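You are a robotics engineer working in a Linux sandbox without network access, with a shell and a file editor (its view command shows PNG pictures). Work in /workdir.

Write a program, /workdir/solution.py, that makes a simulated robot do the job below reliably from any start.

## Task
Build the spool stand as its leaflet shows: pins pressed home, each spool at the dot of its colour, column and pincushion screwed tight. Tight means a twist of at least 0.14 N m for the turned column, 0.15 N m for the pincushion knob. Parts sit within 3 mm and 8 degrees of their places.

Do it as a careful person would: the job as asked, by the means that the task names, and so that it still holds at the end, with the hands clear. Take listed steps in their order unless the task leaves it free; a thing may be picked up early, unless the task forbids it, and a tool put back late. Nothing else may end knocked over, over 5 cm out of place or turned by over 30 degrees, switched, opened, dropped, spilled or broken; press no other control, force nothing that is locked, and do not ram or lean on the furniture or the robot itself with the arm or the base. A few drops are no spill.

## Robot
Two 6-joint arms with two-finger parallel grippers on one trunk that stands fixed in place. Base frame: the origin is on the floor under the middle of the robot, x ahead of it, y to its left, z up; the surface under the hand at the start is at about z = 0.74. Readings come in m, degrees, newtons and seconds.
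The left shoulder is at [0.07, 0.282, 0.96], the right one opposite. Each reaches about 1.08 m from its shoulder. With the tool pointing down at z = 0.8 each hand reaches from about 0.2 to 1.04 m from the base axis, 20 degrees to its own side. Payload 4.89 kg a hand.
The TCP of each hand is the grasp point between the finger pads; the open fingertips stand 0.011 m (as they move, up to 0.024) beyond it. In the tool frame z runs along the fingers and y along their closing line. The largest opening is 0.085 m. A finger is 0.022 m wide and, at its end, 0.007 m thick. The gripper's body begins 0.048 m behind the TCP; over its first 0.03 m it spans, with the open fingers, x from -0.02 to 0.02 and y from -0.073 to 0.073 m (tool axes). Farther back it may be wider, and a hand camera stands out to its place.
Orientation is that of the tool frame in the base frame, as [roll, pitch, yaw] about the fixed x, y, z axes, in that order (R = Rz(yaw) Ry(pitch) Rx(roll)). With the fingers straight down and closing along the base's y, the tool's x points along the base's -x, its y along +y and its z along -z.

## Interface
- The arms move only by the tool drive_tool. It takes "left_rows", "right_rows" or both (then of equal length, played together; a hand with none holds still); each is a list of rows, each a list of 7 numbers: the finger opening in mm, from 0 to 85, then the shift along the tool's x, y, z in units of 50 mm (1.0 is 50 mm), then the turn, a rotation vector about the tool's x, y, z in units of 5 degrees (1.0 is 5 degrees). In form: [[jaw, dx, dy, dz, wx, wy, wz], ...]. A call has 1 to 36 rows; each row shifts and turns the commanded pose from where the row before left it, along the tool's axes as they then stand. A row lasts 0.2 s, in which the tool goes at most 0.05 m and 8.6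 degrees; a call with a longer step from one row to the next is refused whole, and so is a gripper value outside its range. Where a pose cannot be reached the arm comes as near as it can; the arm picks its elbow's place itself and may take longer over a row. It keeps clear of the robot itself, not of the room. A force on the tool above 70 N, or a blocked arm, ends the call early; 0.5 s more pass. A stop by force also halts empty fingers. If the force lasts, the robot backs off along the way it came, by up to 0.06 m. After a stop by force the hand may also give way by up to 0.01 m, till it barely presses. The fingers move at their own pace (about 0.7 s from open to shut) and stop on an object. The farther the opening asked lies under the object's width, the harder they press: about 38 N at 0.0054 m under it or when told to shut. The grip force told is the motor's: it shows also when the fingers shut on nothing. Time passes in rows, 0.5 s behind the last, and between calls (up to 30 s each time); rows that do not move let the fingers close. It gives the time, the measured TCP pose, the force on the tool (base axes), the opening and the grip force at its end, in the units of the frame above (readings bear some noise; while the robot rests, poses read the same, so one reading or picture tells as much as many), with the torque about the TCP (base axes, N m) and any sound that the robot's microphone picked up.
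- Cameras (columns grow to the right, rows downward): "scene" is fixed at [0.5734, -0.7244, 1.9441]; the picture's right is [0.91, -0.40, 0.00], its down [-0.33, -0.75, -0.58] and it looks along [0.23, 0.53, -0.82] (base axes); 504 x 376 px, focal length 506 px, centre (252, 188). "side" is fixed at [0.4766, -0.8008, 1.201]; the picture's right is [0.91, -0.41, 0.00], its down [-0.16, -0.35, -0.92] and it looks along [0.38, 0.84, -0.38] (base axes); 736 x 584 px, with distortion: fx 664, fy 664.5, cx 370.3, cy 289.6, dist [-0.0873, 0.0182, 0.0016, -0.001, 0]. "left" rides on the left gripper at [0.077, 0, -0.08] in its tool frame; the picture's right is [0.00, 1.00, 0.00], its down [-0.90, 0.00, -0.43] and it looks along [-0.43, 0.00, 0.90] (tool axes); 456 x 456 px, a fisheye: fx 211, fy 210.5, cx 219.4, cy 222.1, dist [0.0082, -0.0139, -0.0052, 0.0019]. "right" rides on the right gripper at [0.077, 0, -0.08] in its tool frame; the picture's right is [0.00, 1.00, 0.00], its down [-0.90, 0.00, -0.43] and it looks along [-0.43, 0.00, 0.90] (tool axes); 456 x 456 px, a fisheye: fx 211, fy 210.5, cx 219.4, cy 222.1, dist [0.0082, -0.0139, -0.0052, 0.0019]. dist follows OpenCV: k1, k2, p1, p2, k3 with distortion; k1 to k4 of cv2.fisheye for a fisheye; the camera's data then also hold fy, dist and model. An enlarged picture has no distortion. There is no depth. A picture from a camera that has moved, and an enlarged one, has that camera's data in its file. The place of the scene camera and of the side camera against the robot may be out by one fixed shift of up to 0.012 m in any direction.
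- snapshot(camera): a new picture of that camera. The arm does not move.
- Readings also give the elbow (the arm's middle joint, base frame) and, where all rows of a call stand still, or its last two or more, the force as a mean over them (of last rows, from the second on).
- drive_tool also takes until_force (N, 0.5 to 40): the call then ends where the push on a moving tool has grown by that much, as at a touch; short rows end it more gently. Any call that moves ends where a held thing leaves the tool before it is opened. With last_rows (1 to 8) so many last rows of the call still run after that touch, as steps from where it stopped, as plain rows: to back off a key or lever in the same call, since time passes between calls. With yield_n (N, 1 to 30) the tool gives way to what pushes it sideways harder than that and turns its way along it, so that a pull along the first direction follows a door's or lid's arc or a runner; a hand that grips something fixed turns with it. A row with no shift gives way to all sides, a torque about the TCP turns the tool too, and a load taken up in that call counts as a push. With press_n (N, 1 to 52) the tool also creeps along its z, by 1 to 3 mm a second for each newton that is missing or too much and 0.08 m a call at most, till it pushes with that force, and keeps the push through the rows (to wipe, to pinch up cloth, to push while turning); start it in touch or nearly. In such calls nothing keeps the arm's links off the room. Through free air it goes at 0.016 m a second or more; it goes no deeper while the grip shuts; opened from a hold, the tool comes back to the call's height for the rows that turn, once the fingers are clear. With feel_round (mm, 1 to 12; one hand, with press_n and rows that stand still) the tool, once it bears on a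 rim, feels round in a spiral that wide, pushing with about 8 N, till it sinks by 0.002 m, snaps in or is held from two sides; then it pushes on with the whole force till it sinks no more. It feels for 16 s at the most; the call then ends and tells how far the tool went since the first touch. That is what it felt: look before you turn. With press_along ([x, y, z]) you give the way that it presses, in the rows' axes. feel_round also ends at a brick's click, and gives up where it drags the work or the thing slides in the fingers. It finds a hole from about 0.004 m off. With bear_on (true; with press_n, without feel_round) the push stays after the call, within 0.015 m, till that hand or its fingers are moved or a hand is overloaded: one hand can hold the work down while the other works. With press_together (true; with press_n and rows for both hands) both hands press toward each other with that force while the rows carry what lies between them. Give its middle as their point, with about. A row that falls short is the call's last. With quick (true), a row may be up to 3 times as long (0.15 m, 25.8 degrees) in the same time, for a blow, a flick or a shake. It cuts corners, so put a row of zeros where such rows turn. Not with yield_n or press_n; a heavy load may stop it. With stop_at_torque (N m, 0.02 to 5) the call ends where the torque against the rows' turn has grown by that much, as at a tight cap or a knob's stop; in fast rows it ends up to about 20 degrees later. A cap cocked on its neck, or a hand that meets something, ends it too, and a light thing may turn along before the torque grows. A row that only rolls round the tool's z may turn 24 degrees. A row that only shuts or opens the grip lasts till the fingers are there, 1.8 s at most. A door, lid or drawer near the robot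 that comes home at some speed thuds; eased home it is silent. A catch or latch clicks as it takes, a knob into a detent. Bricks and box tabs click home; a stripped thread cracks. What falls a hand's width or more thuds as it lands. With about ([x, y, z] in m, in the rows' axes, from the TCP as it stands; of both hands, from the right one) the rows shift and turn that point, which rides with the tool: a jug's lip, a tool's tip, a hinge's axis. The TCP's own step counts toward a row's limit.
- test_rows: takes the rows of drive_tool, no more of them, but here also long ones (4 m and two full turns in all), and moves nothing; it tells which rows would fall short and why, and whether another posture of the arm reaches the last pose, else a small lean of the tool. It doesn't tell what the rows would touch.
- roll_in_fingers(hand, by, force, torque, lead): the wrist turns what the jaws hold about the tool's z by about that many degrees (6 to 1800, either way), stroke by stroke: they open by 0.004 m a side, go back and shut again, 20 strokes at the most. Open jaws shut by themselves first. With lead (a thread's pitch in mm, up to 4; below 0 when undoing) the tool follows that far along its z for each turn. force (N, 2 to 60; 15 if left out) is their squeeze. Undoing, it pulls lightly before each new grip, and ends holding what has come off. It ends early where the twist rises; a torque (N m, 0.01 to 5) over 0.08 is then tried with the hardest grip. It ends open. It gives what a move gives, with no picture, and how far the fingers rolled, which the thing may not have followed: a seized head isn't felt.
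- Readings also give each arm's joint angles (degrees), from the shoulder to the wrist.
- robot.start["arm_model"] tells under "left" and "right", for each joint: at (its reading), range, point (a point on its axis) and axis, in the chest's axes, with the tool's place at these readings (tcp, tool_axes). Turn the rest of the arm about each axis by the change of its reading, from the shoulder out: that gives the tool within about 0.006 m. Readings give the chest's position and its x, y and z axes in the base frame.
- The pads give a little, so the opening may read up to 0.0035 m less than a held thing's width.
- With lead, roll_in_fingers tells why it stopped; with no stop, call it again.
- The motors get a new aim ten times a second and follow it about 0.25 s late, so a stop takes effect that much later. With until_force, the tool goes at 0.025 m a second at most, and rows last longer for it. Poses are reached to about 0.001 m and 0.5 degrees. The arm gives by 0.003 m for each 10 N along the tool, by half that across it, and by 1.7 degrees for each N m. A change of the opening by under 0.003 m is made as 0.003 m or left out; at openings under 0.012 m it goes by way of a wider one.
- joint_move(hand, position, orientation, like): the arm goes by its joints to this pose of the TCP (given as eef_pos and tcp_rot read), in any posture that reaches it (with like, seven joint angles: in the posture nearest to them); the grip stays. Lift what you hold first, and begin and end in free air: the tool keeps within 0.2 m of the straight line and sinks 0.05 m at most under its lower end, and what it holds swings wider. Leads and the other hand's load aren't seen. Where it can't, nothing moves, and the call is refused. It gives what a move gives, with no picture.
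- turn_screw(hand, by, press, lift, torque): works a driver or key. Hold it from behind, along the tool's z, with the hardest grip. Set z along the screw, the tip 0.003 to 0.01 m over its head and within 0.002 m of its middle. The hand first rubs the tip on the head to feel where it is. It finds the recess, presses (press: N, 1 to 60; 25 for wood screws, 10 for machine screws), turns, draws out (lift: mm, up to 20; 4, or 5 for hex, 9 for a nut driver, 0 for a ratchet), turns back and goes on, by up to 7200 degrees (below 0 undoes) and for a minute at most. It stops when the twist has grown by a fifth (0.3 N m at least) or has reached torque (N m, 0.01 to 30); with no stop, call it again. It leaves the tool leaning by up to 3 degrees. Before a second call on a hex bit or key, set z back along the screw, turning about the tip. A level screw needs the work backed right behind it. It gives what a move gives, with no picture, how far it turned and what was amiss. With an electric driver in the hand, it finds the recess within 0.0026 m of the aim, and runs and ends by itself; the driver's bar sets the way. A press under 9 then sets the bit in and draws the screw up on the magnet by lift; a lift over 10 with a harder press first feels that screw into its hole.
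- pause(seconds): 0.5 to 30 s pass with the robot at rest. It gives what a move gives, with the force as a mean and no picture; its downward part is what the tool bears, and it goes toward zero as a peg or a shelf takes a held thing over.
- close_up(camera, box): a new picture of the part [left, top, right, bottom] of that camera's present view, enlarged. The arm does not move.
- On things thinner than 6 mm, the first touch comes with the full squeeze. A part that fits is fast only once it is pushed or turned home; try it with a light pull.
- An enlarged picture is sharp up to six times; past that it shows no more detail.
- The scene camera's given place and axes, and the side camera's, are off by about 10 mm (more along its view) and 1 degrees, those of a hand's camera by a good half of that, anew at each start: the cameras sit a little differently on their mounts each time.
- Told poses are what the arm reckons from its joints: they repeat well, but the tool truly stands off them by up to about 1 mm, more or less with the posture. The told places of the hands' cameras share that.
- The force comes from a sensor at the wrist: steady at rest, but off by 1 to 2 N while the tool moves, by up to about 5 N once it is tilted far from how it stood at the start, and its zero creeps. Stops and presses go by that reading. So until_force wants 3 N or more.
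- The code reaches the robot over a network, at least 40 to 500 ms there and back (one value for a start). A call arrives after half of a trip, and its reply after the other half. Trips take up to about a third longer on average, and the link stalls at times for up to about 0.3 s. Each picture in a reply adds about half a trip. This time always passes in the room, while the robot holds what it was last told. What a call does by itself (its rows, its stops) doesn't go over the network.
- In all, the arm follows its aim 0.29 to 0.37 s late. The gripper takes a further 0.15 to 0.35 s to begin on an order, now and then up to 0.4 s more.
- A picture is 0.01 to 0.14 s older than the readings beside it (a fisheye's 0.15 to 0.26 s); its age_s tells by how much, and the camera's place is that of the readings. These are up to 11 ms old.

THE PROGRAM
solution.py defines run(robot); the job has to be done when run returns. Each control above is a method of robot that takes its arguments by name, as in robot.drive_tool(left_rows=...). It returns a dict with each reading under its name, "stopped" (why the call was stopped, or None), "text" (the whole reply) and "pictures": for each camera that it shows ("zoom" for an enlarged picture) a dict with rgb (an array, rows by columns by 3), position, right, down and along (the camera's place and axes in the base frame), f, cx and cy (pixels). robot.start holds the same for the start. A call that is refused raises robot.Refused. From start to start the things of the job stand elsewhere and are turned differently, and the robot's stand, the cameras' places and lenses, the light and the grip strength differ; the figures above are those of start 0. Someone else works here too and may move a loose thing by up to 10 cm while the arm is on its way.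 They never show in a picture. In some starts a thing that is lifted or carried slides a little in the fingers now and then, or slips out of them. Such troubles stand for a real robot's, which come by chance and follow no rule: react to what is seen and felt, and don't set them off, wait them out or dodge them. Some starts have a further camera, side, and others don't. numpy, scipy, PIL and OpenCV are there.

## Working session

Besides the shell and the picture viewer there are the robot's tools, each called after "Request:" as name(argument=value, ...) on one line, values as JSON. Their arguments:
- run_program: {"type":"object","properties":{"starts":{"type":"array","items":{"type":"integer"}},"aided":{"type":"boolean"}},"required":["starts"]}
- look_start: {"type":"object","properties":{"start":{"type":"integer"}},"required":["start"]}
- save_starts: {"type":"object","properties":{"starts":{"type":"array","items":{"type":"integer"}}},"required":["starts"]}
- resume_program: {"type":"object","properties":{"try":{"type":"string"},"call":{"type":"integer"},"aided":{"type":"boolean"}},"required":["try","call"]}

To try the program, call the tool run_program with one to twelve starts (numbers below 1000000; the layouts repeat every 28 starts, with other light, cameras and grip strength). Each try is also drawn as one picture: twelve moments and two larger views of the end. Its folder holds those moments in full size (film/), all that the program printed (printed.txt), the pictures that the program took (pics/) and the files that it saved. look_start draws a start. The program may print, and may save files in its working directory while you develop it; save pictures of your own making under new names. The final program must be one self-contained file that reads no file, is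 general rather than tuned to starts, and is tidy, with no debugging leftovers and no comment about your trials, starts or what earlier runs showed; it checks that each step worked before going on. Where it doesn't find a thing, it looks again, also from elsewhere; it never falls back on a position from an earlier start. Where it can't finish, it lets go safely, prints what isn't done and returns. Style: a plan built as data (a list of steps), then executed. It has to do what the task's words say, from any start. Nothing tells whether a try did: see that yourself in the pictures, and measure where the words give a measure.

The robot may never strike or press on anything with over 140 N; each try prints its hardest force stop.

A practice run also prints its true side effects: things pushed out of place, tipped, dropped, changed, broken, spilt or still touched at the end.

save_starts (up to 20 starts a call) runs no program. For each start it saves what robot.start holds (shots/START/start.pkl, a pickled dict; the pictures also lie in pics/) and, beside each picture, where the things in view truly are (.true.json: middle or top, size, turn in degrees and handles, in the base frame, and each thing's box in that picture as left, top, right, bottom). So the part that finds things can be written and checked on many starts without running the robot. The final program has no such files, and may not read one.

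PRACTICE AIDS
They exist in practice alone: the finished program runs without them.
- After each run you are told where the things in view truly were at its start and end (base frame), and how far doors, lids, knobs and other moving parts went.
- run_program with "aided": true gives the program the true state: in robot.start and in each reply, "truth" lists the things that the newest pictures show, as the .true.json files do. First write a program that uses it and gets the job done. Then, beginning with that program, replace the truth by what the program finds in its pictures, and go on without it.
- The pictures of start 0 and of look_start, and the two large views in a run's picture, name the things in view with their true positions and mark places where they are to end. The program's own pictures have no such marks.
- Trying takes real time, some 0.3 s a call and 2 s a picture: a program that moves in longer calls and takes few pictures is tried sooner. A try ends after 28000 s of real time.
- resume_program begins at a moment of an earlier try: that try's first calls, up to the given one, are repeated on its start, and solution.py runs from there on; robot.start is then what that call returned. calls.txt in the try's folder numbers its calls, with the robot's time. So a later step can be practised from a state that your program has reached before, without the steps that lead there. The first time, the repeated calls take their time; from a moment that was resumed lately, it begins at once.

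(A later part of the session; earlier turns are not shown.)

```bash
cd /workdir && cat src/p3_hand.py src/p4_bench.py
```

```text
# ---------------------------------------------------------------- room to move

def box_corners(boxes):
    picks = np.array(list(itertools.product((0, 1), repeat=3)))
    return boxes[:, picks, np.arange(3)].reshape(-1, 3)


def clearance(tool, boxes, cloud, floor=TABLE, links=()):
    """The least distance of boxes in the tool frame, and of the arm's links, from a cloud and a floor."""
    least = carry(tool, box_corners(boxes))[:, 2].min() - floor
    local = carry(inverse(tool), cloud)
    local = local[((local > boxes.min((0, 1)) - 30 * MM) & (local < boxes.max((0, 1)) + 30 * MM)).all(axis=1)]
    if len(local):
        outside = np.maximum(np.maximum(boxes[:, :1] - local, local - boxes[:, 1:]), 0)
        least = min(least, math.sqrt((outside ** 2).sum(axis=-1).min()))
    for start, end, radius in links:
        lowest = min(start[2], end[2]) - radius - 10 * MM
        least = min(least, lowest - TABLE)
        near = cloud[cloud[:, 2] > lowest - 30 * MM] - start
        if len(near):
            link = end - start
            nearest = np.clip(near @ link / (link @ link), 0, 1)[:, None] * link
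            least = min(least, np.linalg.norm(near - nearest, axis=1).min() - radius - 10 * MM)
    return least


def ladder(side, tool):
    """Postures that rise from this pose, straight up as far as the arm reaches."""
    rungs = [joints_for(side, tool, spare=0)]
    if rungs[0] is None:
        raise Trouble("a pose is out of reach")
    for _ in range(7):
        higher = joints_for(side, raised(arm_at(side, rungs[-1])[0], 40 * MM))
        rungs.append(rungs[-1] - np.array([0, 0.05, 0.05, 0, 0, 0]) if higher is None else higher)
    return rungs


def sweep(side, first, last, step):
    """The arm on its way between two postures, at most a step and 8 degrees at a time."""
    count = 1
    while True:
        arms = [arm_at(side, joints) for joints in np.linspace(first, last, count + 1)]
        longest = max(max(distance(a, b) / step, np.linalg.norm(rotation_between(a, b)) / (8 * DEG))
                      for (a, _), (b, _) in zip(arms, arms[1:]))
        if longest <= 1 and np.abs(last - first).max() <= count * 12 * DEG:
            return arms[1:]
        count = max(count + 1, math.ceil(count * longest))


def route(side, start, goal, boxes, cloud):
    """Poses that lead up from the start, across above everything, and down to the goal."""
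    up, down = ladder(side, start), ladder(side, goal)
    for i, j in sorted(itertools.product(range(len(up)), range(len(down))), key=sum):
        across = [arm_at(side, up[i])] + sweep(side, up[i], down[j], 20 * MM)
        if all(clearance(tool, boxes, cloud, TABLE + 65 * MM, links) > 18 * MM for tool, links in across):
            legs = [up[:i + 1], [up[i], down[j]], down[j::-1]]
            poses = []
            for leg in (leg for leg in legs if len(leg) > 1):
                poses += [tool for a, b in zip(leg, leg[1:]) for tool, _ in sweep(side, a, b, 45 * MM)]
                poses.append(poses[-1])
            return poses[:-2] + [goal]
    raise Trouble("no free way for the arm")


# ---------------------------------------------------------------- the hands

GIVE = 0.42 * MM


class Hand:
    """One arm with its gripper and camera.

    pose is the tool's measured pose and aim the commanded one, from which the rows count.
    """

    def __init__(self, robot, name, side):
        self.robot, self.name, self.side = robot, name, side
        self.height_error, self.lens_error, self.table_colour = 0.0, np.eye(4), None
        self.force_zero, self.torque_zero = np.zeros(3), np.zeros(3)
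        self.read(robot.start)
        self.aim, self.arrivals, self.opening = self.pose, 0, WIDEST
        self.fisheye = robot.start["pictures"][name]
        self.mount = inverse(self.pose) @ camera_pose(self.fisheye)
        self.load, self.grasp, self.parked = None, None, False

    def read(self, reply):
        axes = Rotation.from_euler("xyz", reply[f"{self.name}_tcp_rot"], degrees=True).as_matrix()
        self.pose = raised(frame(axes, reply[f"{self.name}_eef_pos"]), self.height_error)
        self.force = reply[f"{self.name}_ft_force"] - self.force_zero
        self.torque = reply[f"{self.name}_ft_torque"] - self.torque_zero
        self.gap = reply[f"{self.name}_finger_gap"]
        self.roll = self.side * reply[f"{self.name}_joint angles"][6] * DEG
        self.heard = str(reply.get("heard") or "")

    def drive(self, poses, rest=2, free=True, **options):
        """Plays one row for each pose and rests; returns why the robot stopped, or None."""
        poses = [self.aim] + list(poses)
        poses += poses[-1:] * rest
        rows = [[round(float(value), 6) for value in (self.opening / MM, *((inverse(a) @ b)[:3, 3] / (50 * MM)),
                                                      *(rotation_between(a, b) / (5 * DEG)))]
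                for a, b in zip(poses, poses[1:])]
        for first in range(0, len(rows), 36):
            try:
                reply = self.robot.drive_tool(**{f"{self.name}_rows": rows[first:first + 36]}, **options)
            except self.robot.Refused as refusal:
                raise Trouble(f"the robot refused a move: {refusal}") from refusal
            self.read(reply)
            self.aim = self.pose if reply["stopped"] else poses[min(first + 36, len(rows))]
            self.mind_load(reply["stopped"] or "")
            if reply["stopped"]:
                self.arrivals = 0
                return reply["stopped"]
        if free:
            self.arrivals = 1 if distance(self.aim, self.pose) > 2 * MM else min(self.arrivals + 1, 5)
            self.aim = blend(self.aim, self.pose, 1 / self.arrivals)
        return None

    def mind_load(self, stopped):
        if self.load and self.opening == 0 and ("left the tool" in stopped or self.gap < 0.5 * self.grasp.width):
            lost, self.load = self.load, None
            lost.put(None)
            raise Trouble(f"the {lost.name} slipped out of the fingers")

    def line(self, goal, step=30 * MM, **options):
        angle = np.linalg.norm(rotation_between(self.aim, goal))
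        count = max(1, math.ceil(max(distance(self.aim, goal) / step, angle / (8 * DEG))))
        return self.drive([blend(self.aim, goal, (k + 1) / count) for k in range(count)], **options)

    def go(self, goal, **options):
        """A straight move that nothing may stop."""
        stopped = self.line(goal, **options)
        if stopped:
            raise Trouble(f"the {self.name} hand was stopped: {stopped}")

    def travel(self, goal, cloud):
        boxes = gripper_boxes(max(self.gap, self.opening))
        if self.load:
            points = carry(self.load.seat, self.load.shape.cloud)
            boxes = np.concatenate([boxes, [[points.min(axis=0), points.max(axis=0)]]])
        stopped = self.drive(route(self.side, self.aim, goal, boxes, cloud))
        if stopped or distance(self.pose, goal) > 8 * MM:
            raise Trouble(f"the {self.name} hand did not arrive: {stopped}")

    def set_opening(self, opening):
        self.opening = min(opening, WIDEST)
        self.drive([], rest=1, free=False)

    def tare(self):
        """Takes what the wrist feels in free air as its zero."""
        self.drive([], rest=3, free=False)
        self.force_zero, self.torque_zero = self.force_zero + self.force, self.torque_zero + self.torque
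        self.force, self.torque = np.zeros(3), np.zeros(3)

    def press(self, force, poses=(), rest=8, **options):
        """Pushes straight down with this force while the rows play; returns why it stopped, or None."""
        stopped = self.drive(poses, rest, free=False, press_n=float(max(1.0, force + self.force_zero[2])),
                             press_along=[float(value) for value in -self.aim[2, :3]], **options)
        self.aim, self.arrivals = self.pose, 0
        return stopped

    def ease(self):
        """Takes the push off what the hand presses on."""
        for _ in range(3):
            if self.force[2] < 2.0:
                break
            self.drive([raised(self.aim, min(self.force[2], 25) * GIVE)], free=False)
            self.aim, self.arrivals = self.pose, 0

    def picture(self, low, high):
        """An enlarged picture of the rays between two corners, given as slopes in the camera's axes."""
        (left, top), (right, bottom), (u, v) = low, high, (np.array(low) + high) / 2
        window = np.array([[left, v], [u, top], [right, v], [u, bottom]])
        pixels = (unit(window) * np.arctan(np.linalg.norm(window, axis=1, keepdims=True)) * self.fisheye["f"]
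                  + [self.fisheye["cx"], self.fisheye["cy"]])
        box = np.clip(pixels[np.arange(4), [0, 1, 0, 1]], 0, len(self.fisheye["rgb"]))
        try:
            return self.robot.close_up(camera=self.name, box=[round(value) for value in box])["pictures"]["zoom"]
        except self.robot.Refused as refusal:
            raise Trouble(f"the robot refused a picture: {refusal}") from refusal

    def look(self, middle, radius):
        """A view of a ball round a point."""
        local = carry(inverse(self.pose @ self.mount @ self.lens_error), middle)
        half = radius * np.linalg.norm(local) / local[2] ** 2
        return View(self.picture(local[:2] / local[2] - half, local[:2] / local[2] + half), self)

    def panorama(self):
        """A wide view of all that lies before the fingers."""
        centres = [np.array(centre) for centre in itertools.product((-0.54, 0.0, 0.54), (-0.52, 0.0))]
        return View(stitched([self.picture(centre - 0.33, centre + 0.33) for centre in centres]), self)

    def camera_at(self, eye, axes):
        """The tool's pose with these axes that puts the camera at the eye."""
        return frame(axes[:3, :3], np.array(eye) - axes[:3, :3] @ self.mount[:3, 3])


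# ---------------------------------------------------------------- knowing where things are

THINGS = {
    "leaflet": LEAFLET, "base": BASE, "rack": RACK, "column": COLUMN, "deck": DECK,
    **{f"pin {number}": PIN for number in range(1, 6)},
    **{f"{colour} spool": shape for colour, shape in SPOOLS.items()},
    "knob": KNOB, "bobbin 1": BOBBIN, "bobbin 2": BOBBIN, "thimble": THIMBLE}
LANDMARKS = ("leaflet", "base", "rack", "column")
# The flat tops on which a part that has slipped may come to lie.
LEDGES = {BASE: 24 * MM, DECK: 7.8 * MM, RACK: 26 * MM}

# Where the left camera stands for a survey, and the tool's tilt; the right one stands opposite.
VIEWPOINTS = [((0.38, 0.26, 1.22), -25 * DEG), ((0.64, 0.26, 1.16), 0.0), ((0.78, 0.20, 1.16), -6 * DEG)]
PARKING = np.array([0.42, 0.40, 1.10])
SURE, LIKELY = 0.5, 0.38


def grid(xs, ys, zs):
    return np.array(list(itertools.product(xs, ys, zs)))


class Bench:
    """The hands and the things, and the looking that keeps their places true."""

    def __init__(self, robot):
        self.hands = [Hand(robot, "left", 1), Hand(robot, "right", -1)]
        self.things = {name: Thing(name, shape) for name, shape in THINGS.items()}
        for pin, slot in zip((thing for thing in self.things.values() if thing.shape is PIN), RACK_SLOTS):
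            pin.host, pin.seat = self.things["rack"], slot

    def others(self, *things):
        return [other for other in self.things.values() if other.pose is not None and other not in things]

    def with_riders(self, thing):
        return [thing] + [other for other in self.things.values() if other.rides_on(thing)]

    def seat_of(self, step):
        return step.seat if step.host is None else self.things[step.host].pose @ step.seat

    def cloud(self, *things):
        """Points on everything but these things and the hands' loads, and on the walls that may stand beside them."""
        known = self.others(*things, *(hand.load for hand in self.hands))
        sides = [other.pose[1, 3] for other in self.others()] + [-0.44, 0.44]
        walls = grid(np.arange(0.2, 1.3, 0.05), (min(sides) - 0.22, max(sides) + 0.22), np.arange(TABLE, 1.5, 0.05))
        return np.concatenate([walls] + [carry(other.pose, other.shape.cloud) for other in known])

    def park(self, hand):
        if not hand.parked:
            hand.travel(shift(*PARKING * [1, hand.side, 1]) @ hand_axes(math.pi, 0), self.cloud())
            hand.parked = True

    def fly(self, hand, goal):
        """Brings a hand to a pose above the things, with the other hand out of its way."""
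        self.park(next(other for other in self.hands if other is not hand))
        hand.parked = False
        hand.travel(goal, self.cloud())

    def fit(self, view, thing, spread, reach, pivot=None):
        """Corrects a thing's pose, with all that is fast on it, by a view; returns how well it then fits."""
        group = [part for part in self.with_riders(thing) if part is thing or part.fast]
        motion, share = refine(
            view, [body for part in group for body in bodies_of(part.shape.solids, part.pose)],
            [body for other in self.others(*group) for body in other.bodies()],
            shift(*thing.middle) if pivot is None else pivot, spread, max(4.0, reach / view.pixel_size(thing.middle)))
        if share > SURE:
            thing.put(motion @ thing.pose, thing.host)
        return share

    def recognise(self, views, thing, anew):
        """A loose thing in wide views: near its last place, on the table, or on something that it fell on."""
        group = self.with_riders(thing)
        if any(part.fast for part in group) and max(self.fit(view, thing, ON_TABLE / 3, 4 * MM) for view in views) > SURE:
            return 1.0, thing.pose
        others, found = self.others(*group), [(0.0, None)]
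        if thing.pose is not None and not anew:
            found += [settle(view, view.covered(others), thing, thing.pose, 20 * MM, others) for view in views]
        if max(score for score, _ in found) < SURE:
            cell = 0.1 if thing.shape.extent < 0.05 else 0.15
            spots = grid(np.arange(0.45, 1.26, cell), np.arange(-0.65, 0.66, cell), [TABLE])
            found.append(search(views, thing, others, spots, 0.55 * cell))
        for ledge in [other for other in others if other.shape in LEDGES and thing.pose is None and not anew]:
            if max(score for score, _ in found) < SURE:
                found.append(search(views, thing, [other for other in others if other is not ledge and (
                    other.pose[2, 3] + other.shape.height > ledge.pose[2, 3] + LEDGES[ledge.shape]
                    or not ledge.rides_on(other))], [carry(ledge.pose, UP * LEDGES[ledge.shape])], ledge.shape.radius))
        return max(found, key=lambda entry: entry[0])

    def free_slots(self, pin):
        taken = [other.seat for other in self.others(pin) if other.host is self.things["rack"]]
        return [slot for slot in RACK_SLOTS if all(distance(slot, seat) > 20 * MM for seat in taken)]

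    def survey(self, names=THINGS, anew=False):
        """Finds the things on the table, from further viewpoints while any is in doubt."""
        scores = {self.things[name]: 0.0 for name in names if self.things[name].host is None}
        for eye, tilt in VIEWPOINTS:
            views = []
            for hand in self.hands:
                self.fly(hand, hand.camera_at(np.array(eye) * [1, hand.side, 1], hand_axes(math.pi, tilt)))
                if not hand.load and hand.opening < WIDEST:
                    hand.set_opening(WIDEST)
                views.append(hand.panorama())
                if hand.table_colour is None:
                    hand.table_colour = views[-1].median(grid(np.arange(0.58, 1, 0.015), np.arange(-0.4, 0.4, 0.025), [TABLE]))
            for thing in [thing for thing, score in scores.items() if score < SURE]:
                score, pose = self.recognise(views, thing, anew)
                if score > max(LIKELY, scores[thing]):
                    scores[thing] = score
                    thing.put(pose)
            if min(scores.values()) >= SURE:
                break
        for thing, score in scores.items():
            if score < LIKELY:
                thing.put(None)

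    def calibration_poses(self, hand, count=6):
        """Poses from which a hand's camera faces the base in ways as different as the arm allows."""
        target, cloud, options = self.things["base"].middle, self.cloud(), []
        for lean, side, azimuth in itertools.product((0, 20, 40), (-25, 0, 25), range(0, 360, 20)):
            axes = turn(x=side * DEG, y=-lean * DEG) @ hand_axes(azimuth * DEG, 0)
            sight = (axes @ hand.mount)[:3, 2]
            tool = hand.camera_at(target - 0.27 * sight, axes)
            joints = joints_for(hand.side, tool, spare=15 * MM)
            if joints is not None and sight[2] < -0.7 and clearance(
                    tool, gripper_boxes(WIDEST), cloud, TABLE + 50 * MM, arm_at(hand.side, joints)[1]) > 40 * MM:
                options.append((joints[5], tool))
        if len(options) < count:
            raise Trouble(f"the {hand.name} camera cannot get round the base")
        chosen = [min(options, key=lambda option: option[0])]
        while len(chosen) < count:
            chosen.append(max(options, key=lambda option: min(
                np.linalg.norm(rotation_between(option[1], tool)) for _, tool in chosen)))
        return [tool for _, tool in sorted(chosen, key=lambda option: option[0])]

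    def calibrate(self, hand):
        """Finds how a hand's camera sits on its mount, from views of the base's dots."""
        base, sightings = self.things["base"], []
        dots = np.array([solid.place[:3, 3] + UP * solid.z[-1] for solid in BASE.solids[2:]])
        for tool in self.calibration_poses(hand):
            self.fly(hand, tool)
            view = hand.look(base.middle, 0.115)
            score, pose = settle(view, view.covered([]), base, base.pose, 25 * MM, [])
            motion, share = refine(view, bodies_of(BASE.solids, pose), [], pose, np.array([6 * MM] * 3 + [2 * DEG] * 3))
            if min(score, share) > SURE:
                sightings.append((view, motion @ pose))
        if len(sightings) < 4:
            raise Trouble(f"the {hand.name} camera did not see the base well")
        spread = np.array([6 * MM] * 3 + [0.6 * DEG] * 3 + [1 * MM, 30 * MM, 30 * MM, 20 * DEG])

        def unpack(values):
            error = values * spread
            return (shift(*error[:3]) @ turn(*error[3:6]), error[6],
                    shift(*base.pose[:2, 3] + error[7:9], TABLE) @ turn(z=heading(sightings[0][1][:, 0]) + error[9]))

        def misses(values):
            lens, height, pose = unpack(values)
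            return np.concatenate([values] + [
                (view.project(carry(pose, dots), raised(view.told, height) @ lens)
                 - view.project(carry(seen, dots))).ravel() for view, seen in sightings])

        lens, height, pose = unpack(least_squares(misses, np.zeros(len(spread)), loss="soft_l1", f_scale=1.5).x)
        hand.pose, hand.aim = (raised(tool, height - hand.height_error) for tool in (hand.pose, hand.aim))
        hand.lens_error, hand.height_error = lens, height
        base.put(pose)
```

```bash
cd /workdir && cat src/p5_job.py
```

```text
# ---------------------------------------------------------------- the plan

@dataclass
class Step:
    """A part is to be joined to a host at a seat; lead_in is how far above the seat they first meet."""
    part: str
    joint: str
    host: str = None
    seat: np.ndarray = None
    lead_in: float = 0.0


PLAN = [
    Step("base", "slide"),
    Step("column", "screw", "base", around(0, 0, 24), 13 * MM),
    *[Step(f"pin {number}", "press", "base", around(53.9, degrees, 10), 14 * MM)
      for number, degrees in enumerate(DOT_DEGREES.values(), 1)],
    *[Step(f"{colour} spool", "rest", "base", around(53.9, degrees, 24), 56 * MM)
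      for colour, degrees in DOT_DEGREES.items()],
    Step("deck", "rest", "base", around(0, 0, 140), 35.5 * MM),
    Step("knob", "screw", "base", around(0, 0, 165.8), 10 * MM),
    Step("bobbin 1", "rest", "deck", around(43, 120, 7.8), 15 * MM),
    Step("bobbin 2", "rest", "deck", around(43, 240, 7.8), 15 * MM),
    Step("thimble", "rest", "deck", around(43, 0, 7.8), 16 * MM)]


# ---------------------------------------------------------------- choosing grasps

# Where a standing part is held (mm): its width there, the height, and how much lower the fingers may reach.
GRIPS = {BASE: (7.9, 33, 5.5), COLUMN: (31.6, 112, 13.2), PIN: (5.9, 54, 14), DECK: (30, 19, 6.5),
         KNOB: (47.7, 12, 5.5), BOBBIN: (20.6, 6.5, 4.7), THIMBLE: (18.2, 10, 7),
         **{shape: (31.9, 44, 14) for shape in SPOOLS.values()}}
TWO_ENDED = (PIN, BOBBIN, *SPOOLS.values())
# The most that the tool may tilt (degrees) for each kind of joint.
STEEPEST = {"slide": 30, "screw": 0, "press": 45, "rest": 30, "stand": 60}
HOVER = 70 * MM


@dataclass
class Grasp:
    """A way to hold a thing.

    tool is the tool's pose in the thing's frame, and slant its angle (degrees) to the thing's axis;
    pinch is the point between the pads in the tool's frame.
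    """
    tool: np.ndarray
    slant: float
    pinch: np.ndarray
    width: float
    opening: float


@dataclass
class Move:
    """A hand takes a thing that rests in a pose, and brings it to a step's seat."""
    hand: Hand
    thing: Thing
    pose: np.ndarray
    grasp: Grasp
    step: Step


def opening_for(shape):
    return max(GRIPS[shape][0] + 14, 24) * MM


def tipped(pose):
    """By how many degrees a thing's axis leans from upright."""
    return round(math.degrees(math.acos(np.clip(pose[2, 2], -1, 1))))


def tilt_for(slant, pose):
    """The tool's tilt in the room (degrees) when it holds a thing at a slant to the thing's axis."""
    return slant - math.copysign(tipped(pose), slant)


def spins_for(slant, pose):
    """Groups of like turns (degrees) about a thing's axis from which the tool can come at it."""
    if abs(pose[2, 2]) > 0.9:
        return [range(0, 360, 15)]
    return [[(0 if slant > 0 else 180) + roll] for roll in (0, -12, 12, -24, 24)]


def holds(shape, pose):
    """Where a thing in this pose can be held: (width, height on its axis, reach below that, opening)."""
    if tipped(pose) <= 25:
        yield *np.array(GRIPS[shape]) * MM, opening_for(shape)
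        return
    body, clear = shape.solids[0], carry(pose, shape.middle)[2] - carry(pose, shape.cloud)[:, 2].min()
    for height in [shape.middle[2]] + [shape.height - PAD_HALF_WIDTH] * (shape is PIN):
        width = 2 * np.interp(height + np.linspace(-1, 1, 23) * PAD_HALF_WIDTH, body.z, body.r).max()
        yield width, height, min(clear, height, 16 * MM) - 1.2 * MM, max(width + 11 * MM, 17 * MM)


def grasps(shape, pose):
    """The ways to hold a thing that rests in this pose, each with the spins that the thing itself allows."""
    slants = [slant for slant in range(-180, 181, 15) if abs(tilt_for(slant, pose)) <= 60]
    for (width, height, depth, opening), slant in itertools.product(holds(shape, pose), slants):
        axes = hand_axes(0, slant * DEG)
        for spins in spins_for(slant, pose):
            x, y, z = (pose @ turn(z=spins[0] * DEG) @ axes)[2, :3]
            across, below = -7.5 * MM * x, depth - (opening / 2 + 7 * MM) * abs(y)
            pinch = np.array([across, 0, fingertip(width) - (PAD_HALF_WIDTH * abs(x) + across * x - below) / z])
            tool = shift(z=height) @ axes @ shift(*-pinch)
            if below > min(3 * MM, 0.9 * depth):
                yield Grasp(tool, slant, pinch, width, opening), [spin for spin in spins if clearance(
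                    turn(z=spin * DEG) @ tool, gripper_boxes(opening), shape.cloud, -1.0) > 2.5 * MM]


def awkwardness(hand, tool, boxes, cloud, floor, rise):
    """How ill a pose and the way straight up from it suit a hand; infinite where they don't."""
    lowest = carry(tool, box_corners(boxes))[:, 2].reshape(-1, 8).min(axis=1) - floor
    postures = [joints_for(hand.side, raised(tool, height)) for height in (0, rise / 5, rise / 2, rise)]
    if lowest.min() < 1 * MM or lowest[8:].min() < 8 * MM or any(joints is None for joints in postures):
        return math.inf
    room = 14 * MM
    for joints in postures:
        pose, links = arm_at(hand.side, joints)
        room = min(room, clearance(pose, boxes, cloud, 0.0, links))
        if room < 4 * MM:
            return math.inf
    stretch = max(0.0, 35 * DEG - (postures[-1][2] - postures[-1][1])) / (15 * DEG)
    tilt = math.acos(min(1.0, -tool[2, 2])) + 2 * abs(tool[2, 1]) * (floor < TABLE + 2 * MM)
    return (14 * MM - room) / (2.5 * MM) + abs(postures[0][5]) / (120 * DEG) + stretch + tilt / (20 * DEG)


def plan_move(bench, thing, steps):
    """The best way to take a thing and bring it to the first of the steps that can be reached, or None."""
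    shape, cloud = thing.shape, bench.cloud(*bench.with_riders(thing))

    def costs(hand, pose, grasp, opening, spins, rise):
        floor = carry(pose, shape.cloud)[:, 2].min()
        above, boxes = cloud[cloud[:, 2] > floor + 1 * MM], gripper_boxes(opening)
        found = {spin: awkwardness(hand, pose @ turn(z=spin * DEG) @ grasp.tool, boxes, above, floor, rise)
                 for spin in spins}
        return {spin: cost for spin, cost in found.items() if cost < math.inf}

    if isinstance(thing.host, Hand):
        takes = [(thing.host, thing.pose, replace(thing.host.grasp, tool=inverse(thing.seat)), {0: 0.0})]
    else:
        flipped = thing.pose @ shift(z=shape.height) @ turn(x=math.pi)
        takes = [(hand, pose, grasp, costs(hand, pose, grasp, grasp.opening, spins, HOVER))
                 for pose in [thing.pose] + [flipped] * (shape in TWO_ENDED and tipped(thing.pose) > 25)
                 for grasp, spins in grasps(shape, pose) for hand in bench.hands]
    for step in steps:
        target, moves = bench.seat_of(step), []
        keyed = shape.keyed and step.joint != "stand"
        for hand, pose, grasp, taking in takes:
            if taking and abs(tilt_for(grasp.slant, target)) <= STEEPEST[step.joint]:
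                spins = taking if keyed else itertools.chain(*spins_for(grasp.slant, target))
                for last, cost in costs(hand, target, grasp, opening_for(shape), spins, step.lead_in + HOVER).items():
                    first = last if keyed else min(taking, key=taking.get)
                    moves.append((taking[first] + cost + hand.parked, Move(
                        hand, thing, pose, replace(grasp, tool=turn(z=first * DEG) @ grasp.tool),
                        replace(step, seat=step.seat @ turn(z=(last - first) * DEG)))))
        if moves:
            return min(moves, key=lambda entry: entry[0])[1]
    return None


def from_segment(points, start, end):
    """How far points lie from a straight way, as seen from above."""
    offsets, way = points[:, :2] - start[:2], (end - start)[:2]
    return np.linalg.norm(offsets - np.clip(offsets @ way / (way @ way + 1e-9), 0, 1)[:, None] * way, axis=1)


def beyond_reach(point):
    """How far a point lies outside the part of the table where both hands work at ease."""
    return max(0.0, *(np.linalg.norm((point - shoulder(side))[:2]) - 0.8 for side in (1, -1)))


def resting_places(bench, thing, lane=None):
    """Steps that set a thing down in the open near the robot: standing, or else lying with its top end forward."""
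    if thing.shape is PIN:
        return [Step(thing.name, "stand", "rack", slot, 20 * MM) for slot in bench.free_slots(thing)]
    taken, steps = cKDTree(bench.cloud(thing)[:, :2]), []
    for lying in (False, True)[:1 + (tipped(thing.pose) > 25)]:
        options = []
        for spot in grid(np.arange(0.61, 0.86, 0.03), np.arange(-0.39, 0.4, 0.03), [TABLE]):
            forward = heading(shoulder(math.copysign(1, spot[1])) - spot)
            pose = shift(*spot) @ turn(z=forward) @ thing.shape.rests[lying][0]
            points = carry(pose, thing.shape.cloud[::7])
            room = min(taken.query(points[:, :2])[0].min(), 70 * MM)
            if lane:
                room = min(room, from_segment(points, *lane).min() - BASE.radius)
            way = np.linalg.norm((spot - thing.middle)[:2])
            if room > 22 * MM and way > 30 * MM and points[:, 0].min() > 0.55:
                options.append((0.04 * way + 0.4 * beyond_reach(spot) - room, pose))
        chosen = []
        for _, pose in sorted(options, key=lambda option: option[0]):
            if len(chosen) < 10 and all(distance(pose, other) > 50 * MM for other in chosen):
                chosen.append(pose)
        steps += [Step(thing.name, "stand", None, pose) for pose in chosen]
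    return steps


def base_place(bench):
    """Where the base is to stand for both hands to work on it, and the things that are in its way there."""
    base = bench.things["base"]
    start = base.pose[:3, 3]
    clouds = {other: carry(other.pose, other.shape.cloud) for other in bench.others(*bench.with_riders(base))}
    options = [(25 * beyond_reach(start) - 0.6, start, [])]
    for spot in grid(np.arange(0.64, 0.82, 0.01), np.arange(-0.15, 0.16, 0.01), [TABLE]):
        blockers = [other for other, points in clouds.items() if from_segment(points, start, spot).min()
                    < min(BASE.radius + 14 * MM, from_segment(points, start, start).min() - 1 * MM)]
        if all(other.shape in GRIPS and other.host is None for other in blockers):
            options.append((25 * beyond_reach(spot) + 0.6 * len(blockers) + np.linalg.norm(spot - start), spot, blockers))
    return min(options, key=lambda option: option[0])[1:]


# ---------------------------------------------------------------- doing it

ATTEMPTS = 6
TIGHT = 0.24
FAST_JOINTS = ("press", "screw")
# How far a part may be off in the fingers (tool axes) and on its seat, along and about each axis.
GRIPPED = np.array([1.5 * MM, 0.5 * MM, 0.05 * MM, 0.7 * DEG, 2 * DEG, 1.5 * DEG])
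SLID = np.array([4 * MM, 0.5 * MM, 5 * MM, 0.7 * DEG, 8 * DEG, 1.5 * DEG])
ON_SEAT = np.array([0.7 * MM, 0.7 * MM, 1 * MM, 0.7 * DEG, 0.7 * DEG, 3 * DEG])


class Builder:
    """Carries out the steps of the plan."""

    def __init__(self, robot):
        self.bench, self.calibrated = Bench(robot), set()

    def prepare(self):
        """Leaves the hands empty and clear, the cameras calibrated and the things found."""
        bench = self.bench
        for hand in bench.hands:
            if not hand.load and hand.opening == 0:
                hand.set_opening(hand.gap + 20 * MM)
        waiting = [hand for hand in bench.hands if hand not in self.calibrated]
        if waiting:
            bench.survey(LANDMARKS, anew=True)
            self.found("base")
        for hand in waiting:
            bench.calibrate(hand)
            self.calibrated.add(hand)
        bench.survey(anew=bool(waiting))
        self.empty_hands()

    def empty_hands(self):
        for hand in self.bench.hands:
            if hand.load:
                self.relocate(hand.load, resting_places(self.bench, hand.load))

    def found(self, name):
        thing = self.bench.things[name]
        if thing.pose is None:
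            raise Trouble(f"the {name} is nowhere to be seen")
        return thing

    def perform(self, step):
        bench, thing = self.bench, self.bench.things[step.part]
        if step.joint == "slide":
            return self.slide(self.found(step.part))
        host = self.found(step.host)
        if thing.pose is None or thing.loose and distance(thing.pose, bench.seat_of(step)) < 5 * MM:
            thing.put(bench.seat_of(step), host)
        for _ in range(4):
            move = self.relocate(thing, [step] + (resting_places(bench, thing) if thing.loose else []))
            if move.step.joint == step.joint:
                return self.check(move.hand, step)
        raise Trouble(f"no grasp brings the {thing.name} to its place")

    def slide(self, base):
        """Draws the base over the table, by its stud, to where both hands reach it."""
        bench = self.bench
        spot, blockers = base_place(bench)
        lane = base.pose[:3, 3], spot
        if np.array_equal(*lane):
            return
        for thing in blockers:
            self.relocate(thing, resting_places(bench, thing, lane))
        move = plan_move(bench, base, [Step("base", "slide", None, frame(base.pose[:3, :3], spot))])
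        if move is None:
            raise Trouble("no grasp draws the base nearer")
        hand = move.hand
        self.take(move)
        try:
            hand.go(shift(*(spot - base.pose[:3, 3])[:2]) @ hand.aim, step=8 * MM)
        finally:
            if hand.load:
                self.release(hand, shift(*base.pose[:2, 3], TABLE) @ turn(z=heading(base.pose[:, 0])), None)
        self.sight(hand, base)
        if np.linalg.norm(base.pose[:3, 3] - spot) > 10 * MM:
            raise Trouble("the base did not come along")

    def relocate(self, thing, steps):
        """Brings a thing to the first of the steps that can be reached, and returns how it went there."""
        move = plan_move(self.bench, thing, steps)
        if move is None:
            raise Trouble(f"the {thing.name} cannot be taken and set down")
        hand, step = move.hand, move.step
        begun = step.joint in FAST_JOINTS and not thing.loose
        if not hand.load:
            self.take(move)
        if not begun:
            self.enter(move)
        try:
            if step.joint in FAST_JOINTS:
                getattr(self, step.joint)(move)
        finally:
            if hand.load:
                height = 0.0 if step.joint == "stand" else max(0.0, self.left_to_go(move))
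                self.release(hand, raised(self.bench.seat_of(step), height), self.bench.things.get(step.host))
        return move

    def sight(self, hand, thing):
        """Measures a thing that lies under a hand."""
        view = hand.look(thing.middle, 1.15 * thing.shape.extent + 15 * MM)
        reach = 3 * MM if thing.host else 14 * MM
        score, pose = settle(view, view.covered([]), thing, thing.pose, reach, self.bench.others(thing))
        if score < LIKELY:
            thing.put(None)
            raise Trouble(f"the {thing.name} is not where it was")
        thing.put(pose, thing.host)

    def sight_load(self, hand):
        """Measures how a thing sits in the fingers; returns whether it could."""
        thing, pinch = hand.load, hand.pose @ shift(*hand.grasp.pinch)
        view = hand.look(thing.middle, 1.1 * thing.shape.extent + 8 * MM)
        return any(self.bench.fit(view, thing, spread, reach, pinch) > SURE
                   for spread, reach in ((GRIPPED, 2.5 * MM), (SLID, 7 * MM)))

    def sight_host(self, hand, host):
        """Measures what is built so far, which may have been pushed a little."""
        view = hand.look(host.middle, 1.15 * host.shape.extent + 10 * MM)
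        if not any(self.bench.fit(view, host, ON_TABLE * share, reach) > SURE
                   for share, reach in ((0.5, 4 * MM), (1.5, 12 * MM))):
            raise Trouble(f"the {host.name} is not where it was")

    def take(self, move):
        hand, thing, grasp = move.hand, move.thing, move.grasp
        thing.put(move.pose, thing.host)
        hand.opening = grasp.opening
        self.bench.fly(hand, raised(thing.pose @ grasp.tool, HOVER))
        if thing.host:
            self.sight_host(hand, thing.host)
        self.sight(hand, thing)
        goal = thing.pose @ grasp.tool
        if distance(raised(goal, HOVER), hand.aim) > 1.5 * MM:
            hand.go(raised(goal, HOVER - 10 * MM))
        hand.tare()
        if hand.line(goal, step=5 * MM, until_force=5) and distance(hand.pose, goal) > 2.5 * MM:
            hand.go(raised(hand.aim, 30 * MM))
            raise Trouble(f"the fingers touched something beside the {thing.name}")
        hand.set_opening(0.0)
        if not max(grasp.width - 4.5 * MM, 0.6 * grasp.width) < hand.gap < grasp.width + 3.5 * MM:
            hand.set_opening(grasp.opening)
            raise Trouble(f"the fingers missed the {thing.name}")
        hand.load, hand.grasp = thing, grasp
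        thing.put(thing.pose, hand)
        thing.seat = shift(y=-carry(thing.seat @ grasp.tool, grasp.pinch)[1]) @ thing.seat
        if thing.shape is not BASE:
            self.sight_load(hand)

    def tool_for(self, move, height):
        """The tool's pose that holds the thing this high above its seat."""
        return raised(self.bench.seat_of(move.step) @ inverse(move.thing.seat), height)

    def left_to_go(self, move):
        return move.thing.pose[2, 3] - self.bench.seat_of(move.step)[2, 3]

    def enter(self, move):
        """Carries the thing over its seat and lowers it as far as it goes without force."""
        hand, thing, step = move.hand, move.thing, move.step
        hand.go(raised(hand.aim, 30 * MM), step=15 * MM)
        self.bench.fly(hand, self.tool_for(move, step.lead_in + 35 * MM))
        entered = step.lead_in - 3.5 * MM if step.joint in FAST_JOINTS else 4 * MM
        for feeling in ({}, {}, {"feel_round": 3}, {"feel_round": 4}):
            if not self.sight_load(hand) and step.joint != "stand":
                raise Trouble(f"the {thing.name} does not sit in the fingers as it should")
            if step.host:
                self.sight_host(hand, self.bench.things[step.host])
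            hand.go(self.tool_for(move, step.lead_in + 20 * MM), step=15 * MM)
            hand.tare()
            hand.line(self.tool_for(move, -3 * MM), step=3 * MM, until_force=4)
            for options, enough in (({}, entered - 3 * MM), (feeling, entered)) if step.host else ():
                if self.left_to_go(move) > enough:
                    hand.press(7, rest=min(6 + math.ceil(self.left_to_go(move) / (3 * MM)), 30), **options)
            if self.left_to_go(move) <= entered:
                return
            if self.left_to_go(move) > step.lead_in - 5 * MM:
                thing.put(raised(thing.pose, step.lead_in - self.left_to_go(move)), hand)
            hand.ease()
            hand.go(raised(hand.aim, step.lead_in + 35 * MM - self.left_to_go(move)), step=8 * MM)
        raise Trouble(f"the {thing.name} does not go in")

    def press(self, move):
        """Pushes the thing home."""
        hand = move.hand
        for force in (16, 21):
            hand.press(force, rest=8)
            if "snap" in hand.heard or "click" in hand.heard:
                return
        if abs(self.left_to_go(move)) > 1.2 * MM:
            raise Trouble(f"the {move.thing.name} does not go home")

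    def screw(self, move):
        """Turns the thing clockwise, stroke by stroke and bearing down, till it is tight."""
        hand, thing = move.hand, move.thing
        snug, turned = False, 0.0
        hand.press(10)
        while turned < 12 * 2 * math.pi:
            room = hand.roll + 160 * DEG
            if room < 45 * DEG:
                self.regrip(move)
                continue
            angles = np.arange(1, 3) * 2 * DEG if snug else np.arange(8 * DEG, room, 8 * DEG)
            axis = shift(*self.bench.seat_of(move.step)[:3, 3])
            poses = [hand.aim] * 2 + [axis @ turn(z=-angle) @ inverse(axis) @ hand.aim for angle in angles]
            turned += 30 * DEG if snug else angles[-1]
            if not snug:
                snug = bool(hand.press(10, poses, rest=0, stop_at_torque=0.08))
                continue
            hand.press(8, poses, rest=4)
            snug = hand.torque[2] > 0.05
            if hand.torque[2] > TIGHT:
                if self.left_to_go(move) > 2.5 * MM:
                    raise Trouble(f"the {thing.name} binds on its thread")
                return
        raise Trouble(f"the {thing.name} does not get tight")

    def regrip(self, move):
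        """Lets go of a thing on its thread, rolls the wrist back and takes hold again."""
        hand, thing, tool = move.hand, move.thing, move.grasp.tool
        hand.ease()
        height = self.left_to_go(move)
        hand.set_opening(move.grasp.opening)
        self.sight_host(hand, self.bench.things[move.step.host])
        pose = shift(*self.bench.seat_of(move.step)[:3, 3] + height * UP)
        pose = pose @ turn(z=heading(hand.pose[:, 0]) - heading(tool[:, 0]))
        back = 160 * DEG - hand.roll
        hand.drive([pose @ turn(z=angle) @ tool for angle in np.linspace(0, back, math.ceil(back / (22 * DEG)) + 1)])
        hand.tare()
        hand.set_opening(0.0)
        thing.put(pose @ turn(z=back), hand)

    def release(self, hand, pose, host):
        thing = hand.load
        hand.ease()
        thing.put(pose, host)
        hand.load = None
        hand.set_opening(opening_for(thing.shape))
        hand.go(raised(hand.aim, HOVER), step=15 * MM)

    def check(self, hand, step):
        """Looks whether the part sits on its seat."""
        bench = self.bench
        thing, host = bench.things[step.part], bench.things[step.host]
        self.sight_host(hand, host)
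        seat = bench.seat_of(step)
        thing.put(seat, host)
        view = hand.look(thing.middle, 1.1 * thing.shape.extent + 10 * MM)
        if bench.fit(view, thing, ON_SEAT, 4 * MM) <= SURE:
            thing.put(None)
            raise Trouble(f"the {thing.name} is not on its seat")
        off = distance(thing.pose, seat)
        turned = abs(wrapped(heading(thing.pose[:, 0]) - heading(seat[:, 0]))) * thing.shape.keyed
        if off > 3 * MM or turned > 5 * DEG:
            raise Trouble(f"the {thing.name} sits {off / MM:.1f} mm and {turned / DEG:.0f} degrees off")
        if not thing.shape.keyed:
            thing.put(seat, host)
        thing.fast = step.joint in FAST_JOINTS

    def attempt(self, step, fresh):
        for _ in range(ATTEMPTS):
            try:
                if not fresh:
                    self.prepare()
                self.perform(step)
                return True
            except Trouble as trouble:
                print(f"{step.part}: {trouble}")
                fresh = False
        return False

    def withdraw(self):
        for action in [self.empty_hands] + [lambda hand=hand: self.bench.park(hand) for hand in self.bench.hands]:
            try:
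                action()
            except Trouble as trouble:
                print(trouble)


def run(robot):
    builder = Builder(robot)
    for number, step in enumerate(PLAN):
        if not builder.attempt(step, fresh=number > 0):
            print("Not done:", ", ".join(rest.part for rest in PLAN[number:]))
            break
    else:
        print("The spool stand is built.")
    builder.withdraw()
```

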